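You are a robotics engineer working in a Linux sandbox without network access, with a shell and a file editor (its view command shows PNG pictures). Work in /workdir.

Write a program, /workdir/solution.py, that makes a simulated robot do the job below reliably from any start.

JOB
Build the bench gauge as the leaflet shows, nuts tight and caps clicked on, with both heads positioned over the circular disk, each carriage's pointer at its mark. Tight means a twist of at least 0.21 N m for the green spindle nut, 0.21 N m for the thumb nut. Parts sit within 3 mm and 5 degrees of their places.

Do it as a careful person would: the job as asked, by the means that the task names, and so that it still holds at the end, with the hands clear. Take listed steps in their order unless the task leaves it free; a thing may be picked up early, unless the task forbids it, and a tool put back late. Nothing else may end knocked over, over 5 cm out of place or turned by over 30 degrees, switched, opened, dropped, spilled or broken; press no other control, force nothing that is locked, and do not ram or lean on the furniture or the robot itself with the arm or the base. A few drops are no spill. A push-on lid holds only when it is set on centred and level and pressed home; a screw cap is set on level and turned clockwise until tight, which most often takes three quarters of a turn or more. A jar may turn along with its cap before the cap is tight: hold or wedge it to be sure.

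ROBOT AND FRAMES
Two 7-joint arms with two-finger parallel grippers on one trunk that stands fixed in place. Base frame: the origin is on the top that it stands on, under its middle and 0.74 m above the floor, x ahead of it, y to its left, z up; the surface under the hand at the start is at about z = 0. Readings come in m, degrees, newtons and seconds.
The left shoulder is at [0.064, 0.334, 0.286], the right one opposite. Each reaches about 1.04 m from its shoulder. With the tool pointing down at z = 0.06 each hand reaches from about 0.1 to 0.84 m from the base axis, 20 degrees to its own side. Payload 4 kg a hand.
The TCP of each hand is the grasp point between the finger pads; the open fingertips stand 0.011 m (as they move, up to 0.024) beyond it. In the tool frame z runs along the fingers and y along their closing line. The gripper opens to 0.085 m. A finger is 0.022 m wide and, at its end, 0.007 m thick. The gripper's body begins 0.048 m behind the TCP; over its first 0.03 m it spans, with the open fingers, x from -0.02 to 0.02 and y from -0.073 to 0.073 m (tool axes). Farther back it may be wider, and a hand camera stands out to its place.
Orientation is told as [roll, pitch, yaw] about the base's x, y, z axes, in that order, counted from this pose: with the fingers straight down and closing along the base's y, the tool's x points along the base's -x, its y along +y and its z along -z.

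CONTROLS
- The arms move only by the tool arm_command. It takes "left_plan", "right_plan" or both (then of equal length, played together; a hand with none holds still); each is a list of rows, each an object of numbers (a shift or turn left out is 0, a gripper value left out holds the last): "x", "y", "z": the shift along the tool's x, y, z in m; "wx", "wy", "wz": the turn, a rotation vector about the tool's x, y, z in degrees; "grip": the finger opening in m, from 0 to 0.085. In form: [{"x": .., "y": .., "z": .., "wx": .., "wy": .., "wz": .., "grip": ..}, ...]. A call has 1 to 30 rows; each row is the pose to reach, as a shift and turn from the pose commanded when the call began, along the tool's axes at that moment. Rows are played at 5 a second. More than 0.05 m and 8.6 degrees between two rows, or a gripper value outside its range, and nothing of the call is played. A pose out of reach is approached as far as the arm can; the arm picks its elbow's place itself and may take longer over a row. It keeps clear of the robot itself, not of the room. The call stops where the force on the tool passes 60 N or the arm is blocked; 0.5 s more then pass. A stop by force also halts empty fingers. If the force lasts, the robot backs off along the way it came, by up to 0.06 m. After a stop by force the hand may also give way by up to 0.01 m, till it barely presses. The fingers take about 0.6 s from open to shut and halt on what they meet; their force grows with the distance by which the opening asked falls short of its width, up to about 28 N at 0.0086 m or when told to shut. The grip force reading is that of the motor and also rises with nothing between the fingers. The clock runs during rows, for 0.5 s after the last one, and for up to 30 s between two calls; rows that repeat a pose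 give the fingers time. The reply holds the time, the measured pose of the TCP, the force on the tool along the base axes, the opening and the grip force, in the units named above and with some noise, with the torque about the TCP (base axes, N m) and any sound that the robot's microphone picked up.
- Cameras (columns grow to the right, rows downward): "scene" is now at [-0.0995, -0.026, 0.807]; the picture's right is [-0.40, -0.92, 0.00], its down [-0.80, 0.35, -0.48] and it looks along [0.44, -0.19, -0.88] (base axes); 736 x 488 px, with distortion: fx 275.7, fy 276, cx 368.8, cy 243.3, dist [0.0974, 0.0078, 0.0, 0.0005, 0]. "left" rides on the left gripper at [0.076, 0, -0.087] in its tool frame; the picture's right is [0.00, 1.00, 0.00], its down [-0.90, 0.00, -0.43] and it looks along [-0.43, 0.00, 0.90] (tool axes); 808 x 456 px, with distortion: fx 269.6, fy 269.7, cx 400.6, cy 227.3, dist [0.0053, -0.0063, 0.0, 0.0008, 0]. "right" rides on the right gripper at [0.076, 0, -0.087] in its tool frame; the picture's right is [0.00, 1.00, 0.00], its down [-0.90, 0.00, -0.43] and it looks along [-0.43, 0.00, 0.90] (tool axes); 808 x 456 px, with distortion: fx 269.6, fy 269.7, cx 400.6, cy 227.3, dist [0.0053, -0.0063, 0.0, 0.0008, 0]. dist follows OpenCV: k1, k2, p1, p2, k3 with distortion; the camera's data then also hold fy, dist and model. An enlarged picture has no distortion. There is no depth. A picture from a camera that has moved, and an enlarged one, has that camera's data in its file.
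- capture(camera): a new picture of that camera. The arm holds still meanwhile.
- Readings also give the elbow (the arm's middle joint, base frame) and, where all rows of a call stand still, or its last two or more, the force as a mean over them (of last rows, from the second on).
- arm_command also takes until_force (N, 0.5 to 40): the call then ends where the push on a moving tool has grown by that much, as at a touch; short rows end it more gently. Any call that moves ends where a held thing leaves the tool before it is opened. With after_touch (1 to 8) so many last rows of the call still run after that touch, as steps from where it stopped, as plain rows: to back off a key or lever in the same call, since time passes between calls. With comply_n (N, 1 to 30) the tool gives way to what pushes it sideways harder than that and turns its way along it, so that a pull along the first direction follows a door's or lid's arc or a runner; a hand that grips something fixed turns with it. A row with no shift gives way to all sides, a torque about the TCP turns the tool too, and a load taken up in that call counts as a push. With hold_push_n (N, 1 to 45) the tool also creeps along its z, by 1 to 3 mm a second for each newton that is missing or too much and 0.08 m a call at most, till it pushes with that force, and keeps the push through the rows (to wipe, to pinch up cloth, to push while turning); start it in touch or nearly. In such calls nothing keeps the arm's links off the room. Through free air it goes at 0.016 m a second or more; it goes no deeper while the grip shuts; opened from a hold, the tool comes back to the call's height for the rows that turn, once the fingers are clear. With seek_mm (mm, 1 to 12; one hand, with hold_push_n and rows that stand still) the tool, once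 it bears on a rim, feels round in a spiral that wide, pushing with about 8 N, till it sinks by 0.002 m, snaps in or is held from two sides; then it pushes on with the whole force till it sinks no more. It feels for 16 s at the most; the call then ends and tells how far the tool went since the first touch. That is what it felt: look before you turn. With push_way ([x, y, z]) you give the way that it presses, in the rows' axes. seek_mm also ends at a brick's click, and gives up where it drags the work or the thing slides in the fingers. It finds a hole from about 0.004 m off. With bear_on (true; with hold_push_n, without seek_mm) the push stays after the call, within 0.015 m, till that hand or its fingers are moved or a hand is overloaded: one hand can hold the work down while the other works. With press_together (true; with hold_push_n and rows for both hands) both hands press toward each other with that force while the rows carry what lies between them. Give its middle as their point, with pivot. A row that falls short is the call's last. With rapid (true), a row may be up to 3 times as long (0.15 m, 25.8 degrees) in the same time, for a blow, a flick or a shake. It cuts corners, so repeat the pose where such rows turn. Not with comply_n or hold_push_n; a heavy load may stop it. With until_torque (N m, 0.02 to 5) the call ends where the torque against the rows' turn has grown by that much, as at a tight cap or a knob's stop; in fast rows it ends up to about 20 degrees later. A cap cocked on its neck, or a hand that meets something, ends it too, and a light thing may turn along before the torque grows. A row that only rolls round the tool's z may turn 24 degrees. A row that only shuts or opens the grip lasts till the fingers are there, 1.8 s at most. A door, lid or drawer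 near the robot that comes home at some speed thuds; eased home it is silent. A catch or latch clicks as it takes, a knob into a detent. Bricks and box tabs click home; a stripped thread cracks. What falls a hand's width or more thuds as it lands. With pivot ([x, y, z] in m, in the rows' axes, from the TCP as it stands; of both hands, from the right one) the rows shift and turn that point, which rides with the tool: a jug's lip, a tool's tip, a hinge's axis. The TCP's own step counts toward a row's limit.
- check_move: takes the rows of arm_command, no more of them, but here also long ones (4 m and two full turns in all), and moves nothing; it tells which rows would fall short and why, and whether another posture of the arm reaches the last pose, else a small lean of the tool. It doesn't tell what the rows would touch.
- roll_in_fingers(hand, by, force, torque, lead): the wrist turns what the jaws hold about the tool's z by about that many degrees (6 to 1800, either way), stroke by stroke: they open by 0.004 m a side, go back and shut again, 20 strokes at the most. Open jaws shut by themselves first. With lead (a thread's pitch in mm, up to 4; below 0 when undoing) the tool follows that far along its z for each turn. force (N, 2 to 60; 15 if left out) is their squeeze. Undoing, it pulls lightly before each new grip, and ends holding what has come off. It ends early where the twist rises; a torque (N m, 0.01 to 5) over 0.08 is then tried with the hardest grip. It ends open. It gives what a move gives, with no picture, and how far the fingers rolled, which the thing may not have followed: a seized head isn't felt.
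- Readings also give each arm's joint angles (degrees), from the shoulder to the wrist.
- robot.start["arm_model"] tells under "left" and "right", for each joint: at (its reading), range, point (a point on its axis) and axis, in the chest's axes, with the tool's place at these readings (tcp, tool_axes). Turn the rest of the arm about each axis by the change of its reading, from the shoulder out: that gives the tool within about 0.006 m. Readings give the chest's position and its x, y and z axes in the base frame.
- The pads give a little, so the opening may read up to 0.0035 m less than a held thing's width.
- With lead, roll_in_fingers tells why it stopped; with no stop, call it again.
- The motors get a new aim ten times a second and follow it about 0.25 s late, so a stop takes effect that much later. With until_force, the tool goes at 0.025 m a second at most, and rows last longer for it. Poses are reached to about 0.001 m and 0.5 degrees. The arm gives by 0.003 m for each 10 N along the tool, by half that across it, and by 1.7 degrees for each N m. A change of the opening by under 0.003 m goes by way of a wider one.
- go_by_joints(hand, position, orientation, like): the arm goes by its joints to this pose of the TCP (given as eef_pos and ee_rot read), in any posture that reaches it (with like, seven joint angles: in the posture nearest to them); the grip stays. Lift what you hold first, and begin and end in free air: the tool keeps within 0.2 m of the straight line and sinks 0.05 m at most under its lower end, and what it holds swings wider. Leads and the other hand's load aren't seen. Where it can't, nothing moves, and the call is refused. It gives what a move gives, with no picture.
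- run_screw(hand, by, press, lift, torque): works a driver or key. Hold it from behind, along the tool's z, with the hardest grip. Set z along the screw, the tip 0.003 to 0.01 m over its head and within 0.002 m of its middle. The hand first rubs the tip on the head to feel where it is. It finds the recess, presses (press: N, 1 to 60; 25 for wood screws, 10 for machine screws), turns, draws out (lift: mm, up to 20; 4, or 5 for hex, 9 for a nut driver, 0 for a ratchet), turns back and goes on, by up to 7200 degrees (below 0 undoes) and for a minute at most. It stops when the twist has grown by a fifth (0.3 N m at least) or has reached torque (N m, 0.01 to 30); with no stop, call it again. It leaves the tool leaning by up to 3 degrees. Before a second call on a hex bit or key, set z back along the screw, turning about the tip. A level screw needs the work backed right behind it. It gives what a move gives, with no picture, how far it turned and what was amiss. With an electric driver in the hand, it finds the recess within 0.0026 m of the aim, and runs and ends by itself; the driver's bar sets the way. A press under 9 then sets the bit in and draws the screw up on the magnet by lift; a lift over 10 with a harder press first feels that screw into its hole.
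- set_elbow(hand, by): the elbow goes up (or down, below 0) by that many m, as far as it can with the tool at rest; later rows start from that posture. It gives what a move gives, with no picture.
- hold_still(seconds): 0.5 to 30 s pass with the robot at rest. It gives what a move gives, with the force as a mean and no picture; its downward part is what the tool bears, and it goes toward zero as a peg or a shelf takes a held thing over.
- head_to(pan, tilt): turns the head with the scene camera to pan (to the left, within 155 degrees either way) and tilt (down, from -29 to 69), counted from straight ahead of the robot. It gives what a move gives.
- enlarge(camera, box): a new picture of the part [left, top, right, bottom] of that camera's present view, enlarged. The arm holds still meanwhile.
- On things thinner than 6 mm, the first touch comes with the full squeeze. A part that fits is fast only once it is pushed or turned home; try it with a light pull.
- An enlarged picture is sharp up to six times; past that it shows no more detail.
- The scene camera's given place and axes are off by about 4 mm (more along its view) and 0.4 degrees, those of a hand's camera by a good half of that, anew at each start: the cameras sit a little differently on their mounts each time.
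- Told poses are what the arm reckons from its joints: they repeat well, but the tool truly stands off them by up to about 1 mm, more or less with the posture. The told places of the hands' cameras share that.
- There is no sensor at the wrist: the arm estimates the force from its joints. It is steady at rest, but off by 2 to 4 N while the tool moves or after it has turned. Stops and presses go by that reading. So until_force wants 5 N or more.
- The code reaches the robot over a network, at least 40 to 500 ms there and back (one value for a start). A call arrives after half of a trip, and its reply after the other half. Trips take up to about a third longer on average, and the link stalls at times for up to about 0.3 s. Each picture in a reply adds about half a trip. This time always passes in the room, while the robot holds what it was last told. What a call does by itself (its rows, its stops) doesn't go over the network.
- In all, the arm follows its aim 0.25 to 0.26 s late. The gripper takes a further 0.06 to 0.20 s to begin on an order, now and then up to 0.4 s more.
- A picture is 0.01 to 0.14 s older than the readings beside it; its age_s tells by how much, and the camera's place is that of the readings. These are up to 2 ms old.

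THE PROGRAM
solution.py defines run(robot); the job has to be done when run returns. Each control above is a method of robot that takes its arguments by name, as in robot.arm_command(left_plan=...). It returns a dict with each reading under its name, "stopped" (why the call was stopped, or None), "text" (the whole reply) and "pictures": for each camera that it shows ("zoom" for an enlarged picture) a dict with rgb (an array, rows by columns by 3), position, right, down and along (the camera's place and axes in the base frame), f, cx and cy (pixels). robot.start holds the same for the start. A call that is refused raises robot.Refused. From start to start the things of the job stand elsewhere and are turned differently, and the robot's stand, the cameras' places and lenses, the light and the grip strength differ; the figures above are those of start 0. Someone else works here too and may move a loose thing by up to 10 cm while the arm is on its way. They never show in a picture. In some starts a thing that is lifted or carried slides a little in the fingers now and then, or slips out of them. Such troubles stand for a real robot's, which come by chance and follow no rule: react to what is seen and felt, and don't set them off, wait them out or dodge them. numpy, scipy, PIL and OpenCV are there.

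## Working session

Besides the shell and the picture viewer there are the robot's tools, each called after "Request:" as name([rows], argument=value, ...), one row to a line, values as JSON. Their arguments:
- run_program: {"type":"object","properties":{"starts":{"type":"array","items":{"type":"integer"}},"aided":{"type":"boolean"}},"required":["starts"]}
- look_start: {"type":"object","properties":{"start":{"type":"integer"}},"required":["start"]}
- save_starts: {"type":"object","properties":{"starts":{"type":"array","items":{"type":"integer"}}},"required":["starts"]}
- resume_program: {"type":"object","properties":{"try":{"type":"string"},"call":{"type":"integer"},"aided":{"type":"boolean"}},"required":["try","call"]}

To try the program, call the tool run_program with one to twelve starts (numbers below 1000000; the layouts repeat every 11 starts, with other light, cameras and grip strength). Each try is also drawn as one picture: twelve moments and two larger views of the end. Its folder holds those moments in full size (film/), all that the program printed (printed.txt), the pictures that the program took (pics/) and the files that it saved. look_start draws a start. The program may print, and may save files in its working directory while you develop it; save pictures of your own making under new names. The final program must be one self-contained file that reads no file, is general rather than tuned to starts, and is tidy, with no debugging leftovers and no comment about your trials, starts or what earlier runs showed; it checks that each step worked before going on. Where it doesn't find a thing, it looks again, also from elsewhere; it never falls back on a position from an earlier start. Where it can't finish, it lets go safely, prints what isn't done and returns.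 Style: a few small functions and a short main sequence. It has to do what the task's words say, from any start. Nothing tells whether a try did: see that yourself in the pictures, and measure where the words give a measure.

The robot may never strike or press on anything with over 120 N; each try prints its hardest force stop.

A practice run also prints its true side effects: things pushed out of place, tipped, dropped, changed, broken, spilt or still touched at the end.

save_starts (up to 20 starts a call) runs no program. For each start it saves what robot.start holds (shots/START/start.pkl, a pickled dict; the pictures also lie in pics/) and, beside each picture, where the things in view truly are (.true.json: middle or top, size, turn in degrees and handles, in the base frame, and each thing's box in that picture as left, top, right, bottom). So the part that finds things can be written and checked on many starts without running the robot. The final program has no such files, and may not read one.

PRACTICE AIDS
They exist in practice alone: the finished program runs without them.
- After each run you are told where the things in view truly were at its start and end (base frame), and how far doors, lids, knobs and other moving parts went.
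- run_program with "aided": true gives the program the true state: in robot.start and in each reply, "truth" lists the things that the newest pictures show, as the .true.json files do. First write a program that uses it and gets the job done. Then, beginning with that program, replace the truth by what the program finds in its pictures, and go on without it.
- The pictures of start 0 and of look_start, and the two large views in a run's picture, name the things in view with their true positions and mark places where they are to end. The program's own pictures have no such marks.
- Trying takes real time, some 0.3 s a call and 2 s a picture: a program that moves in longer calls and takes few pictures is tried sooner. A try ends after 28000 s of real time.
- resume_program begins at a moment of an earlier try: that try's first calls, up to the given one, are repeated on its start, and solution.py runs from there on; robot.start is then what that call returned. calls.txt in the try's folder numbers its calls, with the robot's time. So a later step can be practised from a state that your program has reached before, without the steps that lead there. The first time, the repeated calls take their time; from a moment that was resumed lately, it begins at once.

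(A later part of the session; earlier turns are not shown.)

```bash
cd /workdir; cat dev/d_arm.py dev/e_ways.py
```

```text
# ---------------------------------------------------------------- arms

CAMERA = Pose(vec(0.076, 0, -0.087), np.array([[0, 1, 0], [-0.9026, 0, -0.4305], [-0.4305, 0, 0.9026]]).T)
ROW_KEYS = ("x", "y", "z", "wx", "wy", "wz")
STRETCH = 0.255, 0.705                  # the least and the most from the shoulder to the wrist
REAR = -0.05                            # an elbow stays ahead of this x, clear of the wall behind the robot
WRIST = 0.31                            # from the TCP back to the wrist's middle


def tool(yaw, lean=0.0):
    """Tool axes: yaw about the vertical; lean tips the hand's back away from its camera."""
    return turn(UP, yaw) @ turn(Y, lean) @ DOWN


def tip_reach(opening):
    """How far the fingertips stand beyond the TCP at an opening."""
    return 0.0572 * np.sqrt(1 - ((opening / 2 - 0.005) / 0.0572) ** 2) - 0.0322


def finger_solids(opening):
    gap, tip = opening / 2 / MM, tip_reach(opening) / MM
    return [block(-half, half, side * (gap + inner), side * (gap + outer), back, front) for side in (-1, 1)
            for half, inner, outer, back, front in ((11, 0, 7, tip - 7, tip), (11, 0, 14, tip - 38, tip - 7),
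                                                    (14, 5, 32, -48, tip - 38))]


def finger_edges():
    """The straight edges of the open fingers that the camera sees, in the tool frame."""
    gap, back = 42.6, tip_reach(OPEN) / MM - 37.5
    return np.vstack([line((x0, side * (gap + y0), back), (x1, side * (gap + y1), back + run)) for side in (-1, 1)
                      for x0, y0, x1, y1, run in ((11, 0, 11, 0, 31), (11, 1.5, 11, 1.5, 31), (11, 6.6, 11, 6.6, 31),
                                                  (-11, 0, -11, 0, 31), (11, 0, -11, 0, 0), (11, 1.5, 11, 6.6, 0))])


@lru_cache(maxsize=None)
def hand_points(opening):
    """Points on the fingers, and points on the rest of the hand, in the tool frame."""
    knee, knuckle = 35 + 460 * opening, 62 + 140 * opening
    body = [block(-20, 20, -knee, knee, -60, -48), block(-20, 20, -knuckle, knuckle, -95, -60), drum(40, -135, -80),
            drum(46, -350, -135), block(40, 100, -16, 16, -114, -78), block(0, 80, -46, 46, -158, -137),
            block(-54, 0, -25, 25, -118, -80)]
    return (np.vstack([s.skin(13 * MM) for s in finger_solids(opening)]),
            np.vstack([s.skin(24 * MM if s.round else 20 * MM) for s in body]))


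class Chain:
    """The joints of one arm, to tell postures beforehand."""

    def __init__(self, model, chest):
        self.at, self.limits = np.array(model["at"]), np.array(model["range"]).T
        self.points, self.directions = np.array(model["point"]) + chest, np.array(model["axis"])
        self.tool = Pose(np.array(model["tcp"]) + chest, np.array(model["tool_axes"]).T)
        self.shoulder = self.points[1]

    def forward(self, angles):
        """The tool's pose, and each joint's place and direction."""
        spins = Rotation.from_rotvec(self.directions * np.radians(angles - self.at)[:, None]).as_matrix()
        link, places, directions = Pose(np.zeros(3)), [], []
        for point, direction, spin in zip(self.points, self.directions, spins):
            places.append(link.of(point))
            directions.append(link.axes @ direction)
            link = link @ Pose(point - spin @ point, spin)
        return link @ self.tool, np.array(places), np.array(directions)

    def stretch(self, pose):
        return length(pose.backed(WRIST).at - self.shoulder)

    def approach(self, angles, pose, free):
        """One least step of some joints toward a pose; with the error and the elbow's x before that step."""
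        now, places, directions = self.forward(angles)
        error = np.r_[pose.at - now.at, 0.2 * Rotation.from_matrix(pose.axes @ now.axes.T).as_rotvec()]
        jacobian = np.c_[np.cross(directions, now.at - places), 0.2 * directions].T * free
        step = np.degrees(jacobian.T @ np.linalg.solve(jacobian @ jacobian.T + 1e-5 * np.eye(6), error))
        return angles + step * min(1, 40 / (np.abs(step).max() + 1e-9)), length(error), places[3, 0]

    def posture(self, pose, margin=5.0):
        """Joint angles for a pose with the elbow up, or None if a joint comes near its end or the elbow near the wall."""
        if not STRETCH[0] < self.stretch(pose) < STRETCH[1]:
            return None
        angles = vec(self.directions[0, 2] * bearing(pose.backed(WRIST).at - self.shoulder), 25, 0, 95, 0, 60, 0)
        for _ in range(25):
            angles, error, elbow = self.approach(angles, pose, vec(1, 1, 0, 1, 1, 1, 1))
            if error < 0.5 * MM:
                angles = wrap(angles)
                inside = np.all((angles > self.limits[0] + margin) & (angles < self.limits[1] - margin))
                return angles if inside and abs(angles[4]) < 100 and elbow > REAR else None
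        return None


class Arm:
    """One arm with its gripper and camera; keeps the newest readings."""

    def __init__(self, robot, side):
        self.robot, self.side, self.reply = robot, side, robot.start
        self.lens = robot.start["pictures"][side]
        self.chain = Chain(robot.start["arm_model"][side], np.array(robot.start["chest position"]))
        self.fix, self.bias = np.zeros(6), np.zeros(3)
        self.aim = self.pose                    # the commanded pose, which rows count from
        self.parked, self.heard = False, []

    def call(self, control, **arguments):
        try:
            reply = getattr(self.robot, control)(**arguments)
        except self.robot.Refused as refusal:
            raise Mishap(f"{control} was refused for the {self.side} arm: {refusal}")
        if self.side + "_eef_pos" in reply:
            self.reply = reply
        self.heard += [line for line in reply["text"].splitlines() if line.startswith("heard")]
        return reply

    def reading(self, name):
        return np.array(self.reply[f"{self.side}_{name}"], float)

    @property
    def pose(self):
        return Pose(self.reading("eef_pos") - self.bias,
                    Rotation.from_euler("xyz", self.reading("ee_rot"), degrees=True).as_matrix() @ DOWN)

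    @property
    def width(self):
        return float(self.reading("grip_width"))

    def play(self, rows, **options):
        return self.call("arm_command", **{self.side + "_plan": rows}, **options)

    def row(self, pose):
        shift, spin = self.aim.inverse().of(pose.at), swing_between(self.aim.axes, pose.axes)
        return dict(zip(ROW_KEYS, map(float, (*shift, *spin))))

    def reaim(self, goal=None):
        """Pull the reckoned aim toward the readings: a little after a free move to a goal, else all the way."""
        now = self.pose
        if goal is not None and length(self.reading("wrist_force")) > 10:
            self.aim = goal
        elif goal is None or length(now.at - goal.at) > 3 * MM:
            self.aim = now
        else:
            self.aim = Pose(goal.at + 0.35 * (now.at - goal.at), goal.axes @ turn(swing_between(goal.axes, now.axes), 0.35))

    def follow(self, poses, step=0.045, swing=8.0, grip=None, **options):
        """Go through the poses; returns why the arm stopped short, or None."""
        dense = between([self.aim, *poses], step, swing)
        while dense:
            count = next((k for k, pose in enumerate(dense[:30]) if length(swing_between(self.aim.axes, pose.axes)) > 62), 30)
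            part, dense = dense[:count], dense[count:]
            rows = [self.row(pose) if grip is None else dict(self.row(pose), grip=float(grip)) for pose in part]
            reply = self.play(rows, **options)
            if "on the row's line" in reply["text"]:
                self.aim = min(between([self.aim, *part], 0.3 * MM, 1.0), key=lambda pose: length(pose.at - self.pose.at))
            elif reply["stopped"]:
                self.reaim()
            elif "out of reach" in reply["text"] and length(self.pose.at - part[-1].at) > 3 * MM:
                self.reaim()
                return "the pose is out of its reach"
            else:
                self.reaim(part[-1])
            if reply["stopped"]:
                return reply["stopped"]
        return None

    def go(self, poses, **options):
        why = self.follow(poses, **options)
        if why:
            raise Mishap(f"the {self.side} arm stopped: {why}")

    def hurry(self, poses, grip=None):
        self.go([*poses, poses[-1]], step=0.09, swing=16.0, rapid=True, grip=grip)

    def settle(self, pose):
        """Take out what is left of the pose error."""
        for _ in range(4):
            if apart(self.pose.at, pose.at) < 0.45 * MM:
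                break
            self.go([pose])

    def jump(self, pose):
        """Go by the joints, into the posture with the elbow up."""
        angles = Rotation.from_matrix(pose.axes @ DOWN).as_euler("xyz", degrees=True)
        self.call("go_by_joints", hand=self.side, position=(pose.at + self.bias).tolist(),
                  orientation=angles.tolist(), like=self.chain.posture(pose, 0).tolist())
        self.reaim(pose)
        if length(self.pose.at - pose.at) > 10 * MM:
            self.reaim()
            raise Mishap(f"the {self.side} arm did not arrive")

    def spares_wall(self, poses, rear=REAR - 0.04):
        """Whether the elbow, which swings as the tool twists, stays off the wall on the way through the poses."""
        angles, elbows = self.reading("joint angles"), []
        for pose in between([self.aim, *poses, poses[-1]], 0.01, 3.0):
            angles, _, elbow = self.chain.approach(angles, pose, np.ones(7))
            elbows.append(elbow)
        return min(elbows) > min(rear, elbows[0] - 0.005)

    def reaches(self, poses):
        """Whether the arm can go through these poses from here, by the robot's own account too."""
        rows = [self.row(pose) for pose in poses]
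        return self.spares_wall(poses) and "fall short" not in self.call("check_move", **{self.side + "_plan": rows})["text"]

    def grip(self, opening):
        self.play([{"grip": float(np.clip(opening, 0, OPEN))}])
        return self.width

    def look(self, point, span):
        """An enlarged picture, about span high, around a point; the camera is placed by the tool's own reading."""
        self.call("hold_still", seconds=0.5)
        local = (self.pose @ CAMERA).inverse().of(point)
        frame = np.array(self.lens["rgb"].shape[1::-1])
        half = np.clip(span / 2 * self.lens["f"] / local[2], frame[1] / 12, frame[1] / 2) * frame / frame[1]
        middle = np.clip(local[:2] / local[2] * self.lens["f"] + (self.lens["cx"], self.lens["cy"]), half, frame - half)
        box = [int(v) for v in (*(middle - half), *(middle + half))]
        picture = self.call("enlarge", camera=self.side, box=box)["pictures"]["zoom"]
        axes = View(picture).axes @ CAMERA.axes.T
        picture = dict(picture, position=self.reading("eef_pos") + axes @ CAMERA.at)
        palm = [block(-20, 20, -74, 74, -95, -48)]
        return View(picture, self.fix, self.bias, placed(finger_solids(min(self.width, OPEN)) + palm, self.pose))


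# ---------------------------------------------------------------- ways through the room

HIGH = 0.30                             # the TCP is clear of everything on the bench from here up


def gaps(pose, opening, room):
    """The room left round each point of the hand, less the margin that it needs."""
    fingers, body = hand_points(round(opening, 3))
    distances = room.distance(pose.of(np.vstack([fingers, body])))
    return distances - np.r_[np.full(len(fingers), 1 * MM), np.full(len(body), 3 * MM)]


def passable(arm, poses, opening, room, margin=0.0, load=None):
    """Whether the arm can run through the poses in one posture, with hand and load clear of the room."""
    dense = [poses[0], *between(poses, 0.012, 10.0)]
    if any(not STRETCH[0] < arm.chain.stretch(pose) < STRETCH[1] for pose in dense):
        return False
    if load is not None:
        left = room.distance(np.array([pose.of(load) for pose in [poses[0], *between(poses, 0.008, 10.0)]])).min(1)
        if left.min() < min(margin + 5 * MM, max(left[0] - 0.5 * MM, margin)):
            return False
    spare, last = 0.0, dense[0]
    for pose in dense:
        spare -= length(pose.at - last.at) + 0.2 * np.abs(pose.axes - last.axes).sum()
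        if spare <= 0:
            spare = gaps(pose, opening, room).min() - margin
        if spare < 0:
            return False
        last = pose
    postures = [arm.chain.posture(pose) for pose in dense[::4] + dense[-1:]]
    return all(angles is not None for angles in postures) and np.abs(np.diff(postures, axis=0)).max() < 90


def strain(arm, pose, angles):
    """A cost for postures near the ends of the arm's reach or of the wrist's roll."""
    return 300 * max(abs(arm.chain.stretch(pose) - 0.47) - 0.15, 0) + 0.12 * max(abs(angles[6]) - 90, 0)


def overhead(arm, pose):
    """A pose high above the given one, moved in or out as far as the arm's reach asks."""
    high = Pose(at_height(pose.at, max(pose.at[2], HIGH)), pose.axes)
    wrist = high.backed(WRIST).at - arm.chain.shoulder
    level = at_height(wrist, 0)
    wanted = np.sqrt(max(np.clip(length(wrist), 0.28, 0.68) ** 2 - wrist[2] ** 2, 0.01))
    options = [high + ((wanted + more) * unit(level) - level) for more in (0, 0.03, 0.06, 0.09, 0.12, 0.16)]
    return next((option for option in options if arm.chain.posture(option) is not None), options[0])


def exits(pose):
    """First legs away from a pose, the plainest first: back along the fingers, then perhaps aside."""
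    aside = [reach * heading(angle) for reach in (0.025, 0.05) for angle in range(0, 360, 45)]
    return ([[pose, pose.backed(back)] for back in (0, 0.04, 0.08, 0.14)]
            + [[pose, pose.backed(back), pose.backed(back) + shift] for back in (0.007, 0.022, 0.05) for shift in aside])


def righted(pose, share):
    """The pose with a share of its lean taken out."""
    axis = np.cross(pose.axes[:, 2], -UP)
    return Pose(pose.at, turn(axis / (length(axis) + 1e-9), share * (180 - pose.tilt)) @ pose.axes)


def ascents(arm, pose, opening, room, shares=(0,)):
    """Clear ways from a pose up to the travelling height, on which the hand loses one of these shares of its lean."""
    for legs, share in product(exits(pose), shares):
        way = legs + [overhead(arm, righted(legs[-1], share))]
        if passable(arm, way[-2:], opening, room, 3 * MM * (len(legs) > 2)) and passable(arm, legs, opening, room):
            yield way


def ascent(arm, pose, opening, room):
    return next(ascents(arm, pose, opening, room), None)


def sweep(start, goal, twist, bulge):
    """Poses from start to goal that twist about the vertical by so much, on a line bent sideways by bulge."""
    tilt = Rotation.from_matrix(turn(UP, -twist) @ goal.axes @ start.axes.T).as_rotvec(degrees=True)
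    across = np.cross(UP, heading(bearing(goal.at - start.at)))
    return [Pose(start.at + s * (goal.at - start.at) + 4 * s * (1 - s) * bulge * across,
                 turn(UP, s * twist) @ turn(tilt, s) @ start.axes) for s in np.linspace(0, 1, 9)]


def carry_way(arm, start, goal, kind, grasp, room, skip=0):
    """A low, clear way for a held thing: out of what it sits in, up, across and down to the goal; or None."""
    opening, load, sitting = kind.width, grasp.inverse().of(kind.skin), start @ grasp.inverse()
    draws = [start + draw * (sitting.axes[:, 2] if sitting.tilt < 10 else UP) for draw in np.arange(0.005, 0.1, 0.005)]
    lifted = next((pose for pose in draws if room.distance(pose.of(load)).min() > -1 * MM), draws[0])
    _, _, z, w = Rotation.from_matrix(goal.axes @ start.axes.T).as_quat()
    twist = 2 * np.degrees(np.arctan2(z, w))
    first, last = arm.chain.posture(start, 0), arm.chain.posture(goal, 0)
    by_joints = 0 if first is None or last is None else arm.chain.directions[0, 2] * (last - first)[[0, 6]].sum()
    twist = by_joints + wrap(twist - by_joints)
    leaves = [legs for legs in exits(lifted)[skip:] if passable(arm, legs, opening, room, -2 * MM, load)]
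    for rise in np.arange(0.01, 0.28, 0.02):
        level = max(lifted.at[2], goal.at[2] - 0.01) + rise
        top = Pose(at_height(goal.at, level), goal.axes)
        if not passable(arm, [top, goal], opening, room, -2 * MM):
            return None
        ways = (legs + [Pose(at_height(legs[-1].at, level), start.axes)] for legs in leaves if legs[-1].at[2] <= level)
        for way in islice((way for way in ways if passable(arm, way[-2:], opening, room, -2 * MM, load)), 3):
            for bulge in (0, 0.07, -0.07, 0.15, -0.15):
                across = sweep(way[-1], top, twist, bulge)
                if passable(arm, across[1:], opening, room, 7 * MM, load) and passable(arm, across[:2], opening, room, 0, load):
                    return way + across[1:] + [goal]
    return None


def viewpoints(arm, point, back, room, opening, unlike=()):
    """Ways down to poses from which the camera sees a point, the best first; unlike lists eyes to differ from."""
    options = []
    for yaw, lean in product(range(0, 360, 30), (0, 15, -15, 30, -30, 45, -45)):
        pose = Pose(point, tool(yaw, lean)).backed(back)
        eye = pose.of(CAMERA.at)
        angles = arm.chain.posture(pose)
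        if angles is not None and all(angle_between(eye - point, other - point) > 28 for other in unlike):
            travel = np.abs(angles - arm.reading("joint angles")).max()
            options.append((angle_between(eye - point, UP) + 0.4 * abs(lean) + 0.05 * travel + strain(arm, pose, angles), pose))
    for _, pose in sorted(options, key=lambda option: option[0]):
        eye = pose.of(CAMERA.at)
        near = point + 0.012 * np.array([X, -X, Y, -Y]) + 0.03 * unit(eye - point)
        if not room.hides(near, eye).any() and passable(arm, [pose], opening, room, 10 * MM):
            way = ascent(arm, pose, opening, room)
            if way:
                yield way[::-1]
```

```bash
cd /workdir; cat dev/h_hand.py
```

```text
# ---------------------------------------------------------------- choosing a grasp

HOVER = 0.08                            # the hand looks at a thing from so far before it grips
LET_GO = 0.008                          # how much the fingers open to let go


@dataclass
class Site:
    """Where a thing belongs; entry is how far above that its foot clears what it goes onto."""
    pose: Pose
    entry: float = 0.0

    def holds(self, pose):
        """Whether a thing at that pose has gone on, if not all the way."""
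        return apart(pose.at, self.pose.at) < 5 * MM and pose.tilt < 10 and abs(self.short(pose)) < self.entry - 1 * MM

    def short(self, pose):
        return pose.at[2] - self.pose.at[2]


@dataclass
class Plan:
    arm: Arm
    start: Pose                         # the thing's pose, spun about its axis to suit the grasp
    grasp: Pose                         # the tool in the thing's frame
    opening: float
    skew: Pose                          # the fingers close from so far off that grasp, and bring the thing in line
    site: Site = None
    way: list = None                    # from high up to where the hand looks
    approach: list = None               # from there to the grip

    @property
    def grip(self):
        return self.start @ self.grasp @ self.skew


def alike(kind, pose):
    """The poses that make no difference to a thing."""
    if 30 < pose.tilt < 150:
        pose = Pose(pose.at, turn(UP, bearing(pose.axes[:, 2])) @ turn(Y, pose.tilt))
        return [pose, pose.spun(180)]
    return [pose.spun(spin) for spin in np.arange(0, 360, kind.period or 15)]


def skews(kind):
    """For tight corners: (offset, extra opening) to close on a low thing from one side, or tipped sideways."""
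    pad = (tip_reach(kind.width) - 7 * MM) * UP
    angle = min(np.degrees(np.arcsin((kind.height - 6 * MM) / (kind.width + 12 * MM))), 20)
    return [skew for side in (-1, 1) for skew in ((Pose(side * 0.016 * Y), 0.032),
                                                  (Pose(pad, turn(X, side * angle)) @ Pose(-pad), 0))]


def grasp_of(thing, yaw, lean, tips, spot, skew):
    """The tool's pose in a thing's frame, with the lower corner of the pads on it but clear of its support."""
    kind, axes = thing.kind, tool(yaw, lean)
    point = vec(spot, 0, (tips + 7) * MM)
    pad = vec(-8 * MM * np.sin(np.radians(lean)), 0, tip_reach(kind.width) - 7 * MM)
    grasp = Pose(point - axes @ pad, axes)
    corners = np.array(list(product((-0.011, 0.011), np.array([-1, 1]) * (kind.width / 2 + 0.011), [tip_reach(kind.width)])))
    start = min(alike(kind, thing.pose), key=lambda pose: (pose @ grasp).axes[2, 2])
    lacking = thing.pose.of(kind.skin)[:, 2].min() + 2 * MM - (start @ grasp @ skew).of(corners)[:, 2].min()
    return grasp + max(lacking, 0) * start.axes[2]


def ease(arm, pose, opening, room):
    """A cost for a pose of the hand, by posture and by how crowded it is there; None if it cannot be taken."""
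    if pose.axes[2, 2] > -0.5 or not STRETCH[0] < arm.chain.stretch(pose) < STRETCH[1]:
        return None
    left = gaps(pose, opening, room)
    angles = arm.chain.posture(pose) if left.min() >= 0 else None
    if angles is None:
        return None
    return strain(arm, pose, angles) + 0.03 * abs(angles[6]) + 1.5 * np.exp(-left / (4 * MM)).sum()


def best_few(options):
    return sorted((option for option in options if option[0] is not None), key=lambda option: option[0])[:4]


def plans(cell, thing, sites, straight=False):
    """Ways to take a thing to one of the sites, those with the least lean first."""
    kind, room, emptied = thing.kind, cell.room(), cell.room([thing])
    yaws = {0: (0,), 120: range(0, 120, 15), 360: (0, 180)}[kind.period]
    plain = [(Pose(np.zeros(3)), 0)]
    skewed = skews(kind) if kind.height < 0.025 and thing.pose.tilt < 30 else []
    rounds = [(0, plain), (15, plain), (30, plain), (0, skewed), (15, skewed), (45, plain), (30, skewed), (55, plain),
              (45, skewed), (75, plain), (90, plain), (110, plain), (135, plain)]
    for size, offsets in rounds[:1] if straight else rounds:
        options = []
        for arm, lean, yaw, tips, spot, (skew, extra) in product(cell.arms.values(), {size, -size}, yaws, kind.tips,
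                                                                 kind.spots, offsets):
            grasp = grasp_of(thing, yaw, lean, tips, spot, skew)
            ways = (Plan(arm, pose, grasp, kind.width + spare + extra, skew)
                    for pose, spare in product(alike(kind, thing.pose), (0.014, 0.007)))
            picks = best_few((ease(arm, plan.grip, plan.opening, room), plan) for plan in ways if plan.opening <= OPEN)
            places = picks and best_few((ease(arm, pose @ grasp, kind.width + LET_GO, emptied), Site(pose, site.entry))
                                        for site in sites for pose in alike(kind, site.pose))
            habit = 6 * kind.tips.index(tips) + 6 * kind.spots.index(spot) + 4 * arm.parked
            options += [(habit + cost + 8 * (plan.opening - extra < kind.width + 0.01), plan, places)
                        for cost, plan in picks if places]
        given = []
        for _, plan, places in sorted(options, key=lambda option: option[0] + option[2][0][0])[:16]:
            novel = all(plan.arm is not other.arm or length(swing_between(plan.grip.axes, other.grip.axes)) > 25 for other in given)
            if novel and len(given) < 3 and lead_in(plan, kind, room):
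                plan.site = next((site for _, site in places if can_deliver(plan, site, kind, emptied)), None)
                if plan.site:
                    given.append(plan)
                    yield plan


def above(site, grasp):
    return site.pose @ grasp + (site.entry + 0.01) * UP


def lead_in(plan, kind, room):
    """Find the way down to a grip, with a place on it from which the camera sees the thing."""
    arm, grip, top = plan.arm, plan.grip, plan.start.of(kind.paint[:, :3] * 0.9) + 0.004 * UP
    others = Room([solid for solid in room.solids if length(solid.pose.at - plan.start.of(kind.middle)) > kind.radius])
    rising = ascent(arm, grip.backed(HOVER), plan.opening, room) if passable(arm, [grip, grip.backed(HOVER)], plan.opening, room) else None
    rising = [grip, *rising] if rising else ascent(arm, grip, plan.opening, room)
    dense = [grip, *between(rising, 0.01, 10)] if rising else []
    for k, pose in enumerate(dense):
        if HOVER - 0.005 < length(pose.at - grip.at) < 0.2 and others.hides(top, pose.of(CAMERA.at)).mean() < 0.15:
            passed = [p for p in rising if any(length(p.at - q.at) < 1e-6 for q in dense[:k])]
            plan.way, plan.approach = rising[len(passed):][::-1] + [pose], passed[::-1]
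            return True
    return False


def can_deliver(plan, site, kind, room):
    """Whether there is a way from a grip to a site, with room there for the hand to let go and leave."""
    arm, end = plan.arm, site.pose @ plan.grasp
    if site.holds(plan.start):
        return length(swing_between(plan.start.axes, site.pose.axes)) < 10
    return (passable(arm, [above(site, plan.grasp), end, end.backed(HOVER)], kind.width + LET_GO, room)
            and carry_way(arm, plan.grip, above(site, plan.grasp), kind, plan.grasp, room))


def checked_way(arm, lead, site, kind, grasp, room):
    """A way from the end of some poses to a site that the robot agrees to, if need be wider round its shoulders."""
    for radius, skip in ((64, 0), (80, 0), (64, 2), (100, 0), (80, 2), (64, 3)):
        way = carry_way(arm, lead[-1], above(site, grasp), kind, grasp, room + shoulders(radius, 285 - radius), skip)
        if way and arm.reaches(lead + way):
            return way
        if lead[-1] is not arm.aim and not arm.reaches(lead):
            break
    return None


def free_sites(cell, thing, near, tilt=0, drop=0.0):
    """Clear places on the bench where a thing can be put down and gripped from straight above."""
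    kind, room, right = thing.kind, cell.room([thing]), cell.arms["right"]
    points = [vec(x, y, 0) for x in np.arange(0.22, 0.485 - kind.radius, 0.02) for y in np.arange(-0.74, 0.3, 0.02)]
    points = [p for p in points if 0.29 < right.chain.stretch(Pose(p + 0.03 * UP, DOWN)) < 0.66
              and Room(room.solids[1:]).distance(p + np.outer((0.005, 0.08, 0.15), UP)).min() > kind.radius + 0.045]
    points = sorted(points, key=lambda p: apart(p, near))
    points = points[:8:7] + [min(points, key=lambda p: apart(p, side)) for side in ((0.33, 0.12), (0.33, -0.58)) if points]
    foot = dict(kind.rests_on).get(tilt, 0) + drop
    return [Site(Pose(p + foot * UP, turn(UP, yaw) @ turn(Y, tilt)), 0.002) for p in points
            for yaw in (range(0, 360, 45) if tilt or kind.period == 360 else (0,))]


# ---------------------------------------------------------------- taking and placing

class Load:
    """A thing in the fingers."""

    def __init__(self, cell, arm, thing, grasp):
        self.cell, self.arm, self.thing, self.kind, self.grasp = cell, arm, thing, thing.kind, grasp
        self.fast = False                   # whether it may have caught on its stud or pin
        self.known = True                   # whether the last look showed how it sits in the fingers

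    @property
    def pose(self):
        return self.arm.pose @ self.grasp.inverse()

    @property
    def held(self):
        return abs(self.arm.width - self.kind.width + 1.5 * MM) < 4 * MM

    def check(self):
        """Look whether the thing has slid in the fingers, and reckon with where it is now."""
        arm, kind, expected = self.arm, self.kind, self.pose
        pivot = arm.pose.of(vec(0, 0, tip_reach(kind.width) - 7 * MM))
        view = arm.look(expected.of(kind.height / 2 * UP), 0.035 + max(kind.height, 2 * kind.radius))
        room, (x, y, z) = Room(SURROUNDINGS), arm.pose.axes.T
        outline = outline_in(view, kind, expected, room)[0]
        guesses = [Pose(pivot + (dx * x + dz * z) * MM, turn(y, pitch)) @ (expected + -pivot)
                   for dx, dz, pitch in product(range(-9, 10, 2), range(-5, 12, 2), range(-20, 21, 4))]
        guesses.sort(key=lambda pose: -agreement(view, moved(outline, pose), 6.0))
        moves = np.array([[*x * MM, 0, 0, 0], [*z * MM, 0, 0, 0], [0, 0, 0, *y * 0.08 / max(kind.height, 2 * kind.radius)]])
        stayed = fit(kind, expected, [view], room, moves[:1])
        slid = max((fit(kind, pose, [view], room, moves) for pose in [expected, *guesses[:4]]), key=lambda t: t.score)
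        log('inhand', kind.name, [(round(t.score, 2), np.round((t.pose.at - expected.at) @ arm.pose.axes / MM, 1), round(float(swing_between(expected.axes, t.pose.axes) @ (y @ expected.axes)), 1)) for t in (stayed, slid)])
        found = slid if slid.score > stayed.score + 0.12 else stayed
        if found.score > SURE and (found is slid or length(found.pose.at - expected.at) > 0.7 * MM):
            self.grasp = found.pose.inverse() @ arm.pose
        self.known = slid.score > 0.16

    def fits(self, site):
        """Whether the hand has room to set the thing on a site as it holds it now, and to leave."""
        end = site.pose @ self.grasp
        return self.known and passable(self.arm, [above(site, self.grasp), end, end.backed(HOVER)], self.kind.width + LET_GO,
                                       self.cell.room([self.thing]), -3 * MM)

    def carry(self, site):
        """Bring the thing above a site, with a look at it before a long way down and after; True if it can go on."""
        arm = self.arm
        way = checked_way(arm, [arm.aim], site, self.kind, self.grasp, self.cell.room([self.thing]))
        if way is None:
            raise Mishap(f"there is no way to carry the {self.kind.name}")
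        if way[-2].at[2] - way[-1].at[2] > 0.03:
            arm.go(way[:-1], step=0.035)
            self.check()
            if not self.fits(site):
                return False
            way = [above(site, self.grasp)]
        arm.go(way, step=0.035)
        self.check()
        return self.fits(site)

    def lower(self, site, force=7):
        """Line the thing up over a site and lower it till it bears."""
        arm, end = self.arm, site.pose @ self.grasp
        if not site.holds(self.pose):
            arm.go([end + (site.entry + 3 * MM) * UP], step=0.01, swing=4.0)
            arm.settle(end + (site.entry + 3 * MM) * UP)
        arm.follow([end + -2 * MM * UP], step=0.005, until_force=force)
        if not self.held:
            raise Mishap(f"the {self.kind.name} left the fingers")

    def feel(self, force=12):
        """Feel for the way in where the thing bears on a rim, and push it on."""
        self.arm.play([{}] * 3, hold_push_n=force, seek_mm=4, push_way=(-self.arm.pose.axes[2]).tolist())
        self.arm.reaim()

    def release(self):
        """Let go and draw back to where the camera sees the thing."""
        arm, self.thing.pose = self.arm, self.pose
        arm.grip(self.kind.width + LET_GO)
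        arm.reaim()
        if not arm.follow([arm.aim.backed(0.025)], step=0.013):
            arm.follow([arm.aim.backed(HOVER - 0.025)] * 2)

    def abandon(self):
        """Lower the thing on what lies under it and let go; it has to be found anew."""
        place = self.pose.at
        if self.held:
            self.arm.follow([self.arm.aim + -self.arm.aim.at[2] * UP], step=0.005, until_force=6)
            self.release()
        else:
            self.arm.grip(self.kind.width + LET_GO)
        self.cell.lose(self.thing, place)


def close_look(cell, arm, thing):
    """A thing found anew near where it is thought to be, from where the hand is."""
    kind = thing.kind
    view = arm.look(thing.pose.of(kind.height / 2 * UP), 0.04 + max(kind.height, 2 * kind.radius))
    return match(kind, [thing.pose], view, cell.room([thing]), 0.008), view


def take(cell, thing, options):
    """Grip a thing by the first plan that the arm can follow; returns the load and its site, or None."""
    kind = thing.kind
    for plan in islice(options, 9):
        try:
            cell.travel(plan.arm, plan.way, plan.opening)
            if plan.site.holds(plan.start) or checked_way(plan.arm, plan.approach, plan.site, kind, plan.grasp, cell.room([thing])):
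                break
        except Mishap as mishap:
            print(mishap)
    else:
        return None
    arm, thing.pose = plan.arm, plan.start
    found, _ = close_look(cell, arm, thing)
    log('take', show(found), 'was', show(thing), arm.side, 'lean', round(180 - plan.grasp.tilt), plan.opening)
    if found.score < SURE:
        cell.lose(thing, thing.pose.at)
        raise Mishap(f"the {kind.name} is not where it was")
    change, thing.pose = found.pose @ plan.start.inverse(), found.pose
    *approach, grip = [change @ pose for pose in plan.approach]
    if apart(grip.at, plan.grip.at) > 1.5 * MM and not passable(arm, [arm.aim, *approach, grip], plan.opening, cell.room(), -1 * MM):
        raise Mishap(f"the {kind.name} needs another grasp")
    approach = approach if approach and length(approach[-1].at - grip.at) < 0.025 else approach + [grip.backed(0.022)]
    arm.go(approach, step=0.02)
    blocked = arm.follow([grip], step=0.006, until_force=10)
    if not blocked:
        arm.settle(grip)
        arm.grip(0)
    grasp = thing.pose.inverse() @ arm.pose @ plan.skew.inverse()
    load = Load(cell, arm, thing, grasp + (grasp.axes[:, 1] @ (plan.grasp.at - grasp.at)) * grasp.axes[:, 1])
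    if blocked or not load.held:
        arm.grip(plan.opening)
        arm.follow([*approach[::-1], plan.way[-1]], step=0.02)
        cell.lose(thing, thing.pose.at)
        raise Mishap(f"the fingers did not get the {kind.name}")
    return load, plan.site


def put_down(load, site):
    """Set a thing down on the bench; True if it is known to lie at the site."""
    if not load.carry(site):
        load.abandon()
        return False
    load.lower(site, force=6)
    load.release()
    foot = dict(load.kind.rests_on[:1]).get(round(site.pose.tilt, 1), 0)
    load.thing.pose = Pose(at_height(load.thing.pose.at, foot), site.pose.axes)
    return True


def get_rid_of(load):
    """After a mishap: put a thing that is still held down on the bench, or else on what lies under it."""
    cell, arm, thing, kind = load.cell, load.arm, load.thing, load.kind
    for site in free_sites(cell, thing, arm.pose.at) if load.held else ():
        options = [(ease(arm, pose @ load.grasp, kind.width + LET_GO, cell.room([thing])), pose) for pose in alike(kind, site.pose)]
        for _, pose in best_few(options)[:2]:
            try:
                if load.held:
                    return put_down(load, Site(pose, site.entry))
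            except Mishap as mishap:
                print(mishap)
    load.abandon()


def loose(cell, kind):
    """A thing of a kind that is not fitted yet, with its pose known well enough to plan a grasp."""
    if all(thing.fitted for thing in cell.all(kind)):
        hunt(cell, kind)
    thing = max((thing for thing in cell.all(kind) if not thing.fitted), key=lambda thing: thing.pose.at[0])
    if kind.height > 0.05 or thing.pose.tilt > 30 or thing.pose.at[2] > 5 * MM:
        found = measure(cell, thing)
        log('measured', show(found), 'was', show(thing))
        if found.score < SURE:
            cell.lose(thing, thing.pose.at)
            raise Mishap(f"the {kind.name} is not where it was")
        thing.pose = found.pose
    return thing


def fetch(cell, thing, site):
    """Take a thing in a grasp that suits the site, after putting it elsewhere if no grasp does."""
    kind = thing.kind
    for _ in range(4):
        taken = take(cell, thing, plans(cell, thing, [site], kind.straight))
        if taken:
            return taken
        for tilt, drop in [(0, 0), *product(dict(kind.rests_on[:1]), (0.001, 0.005, 0.011))]:
            taken = taken or take(cell, thing, plans(cell, thing, free_sites(cell, thing, thing.pose.at, tilt, drop)))
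        if not taken:
            break
        try:
            put_down(*taken)
        except Mishap:
            get_rid_of(taken[0])
            raise
        thing = loose(cell, kind)
    raise Mishap(f"no grasp was found for the {kind.name}")
```

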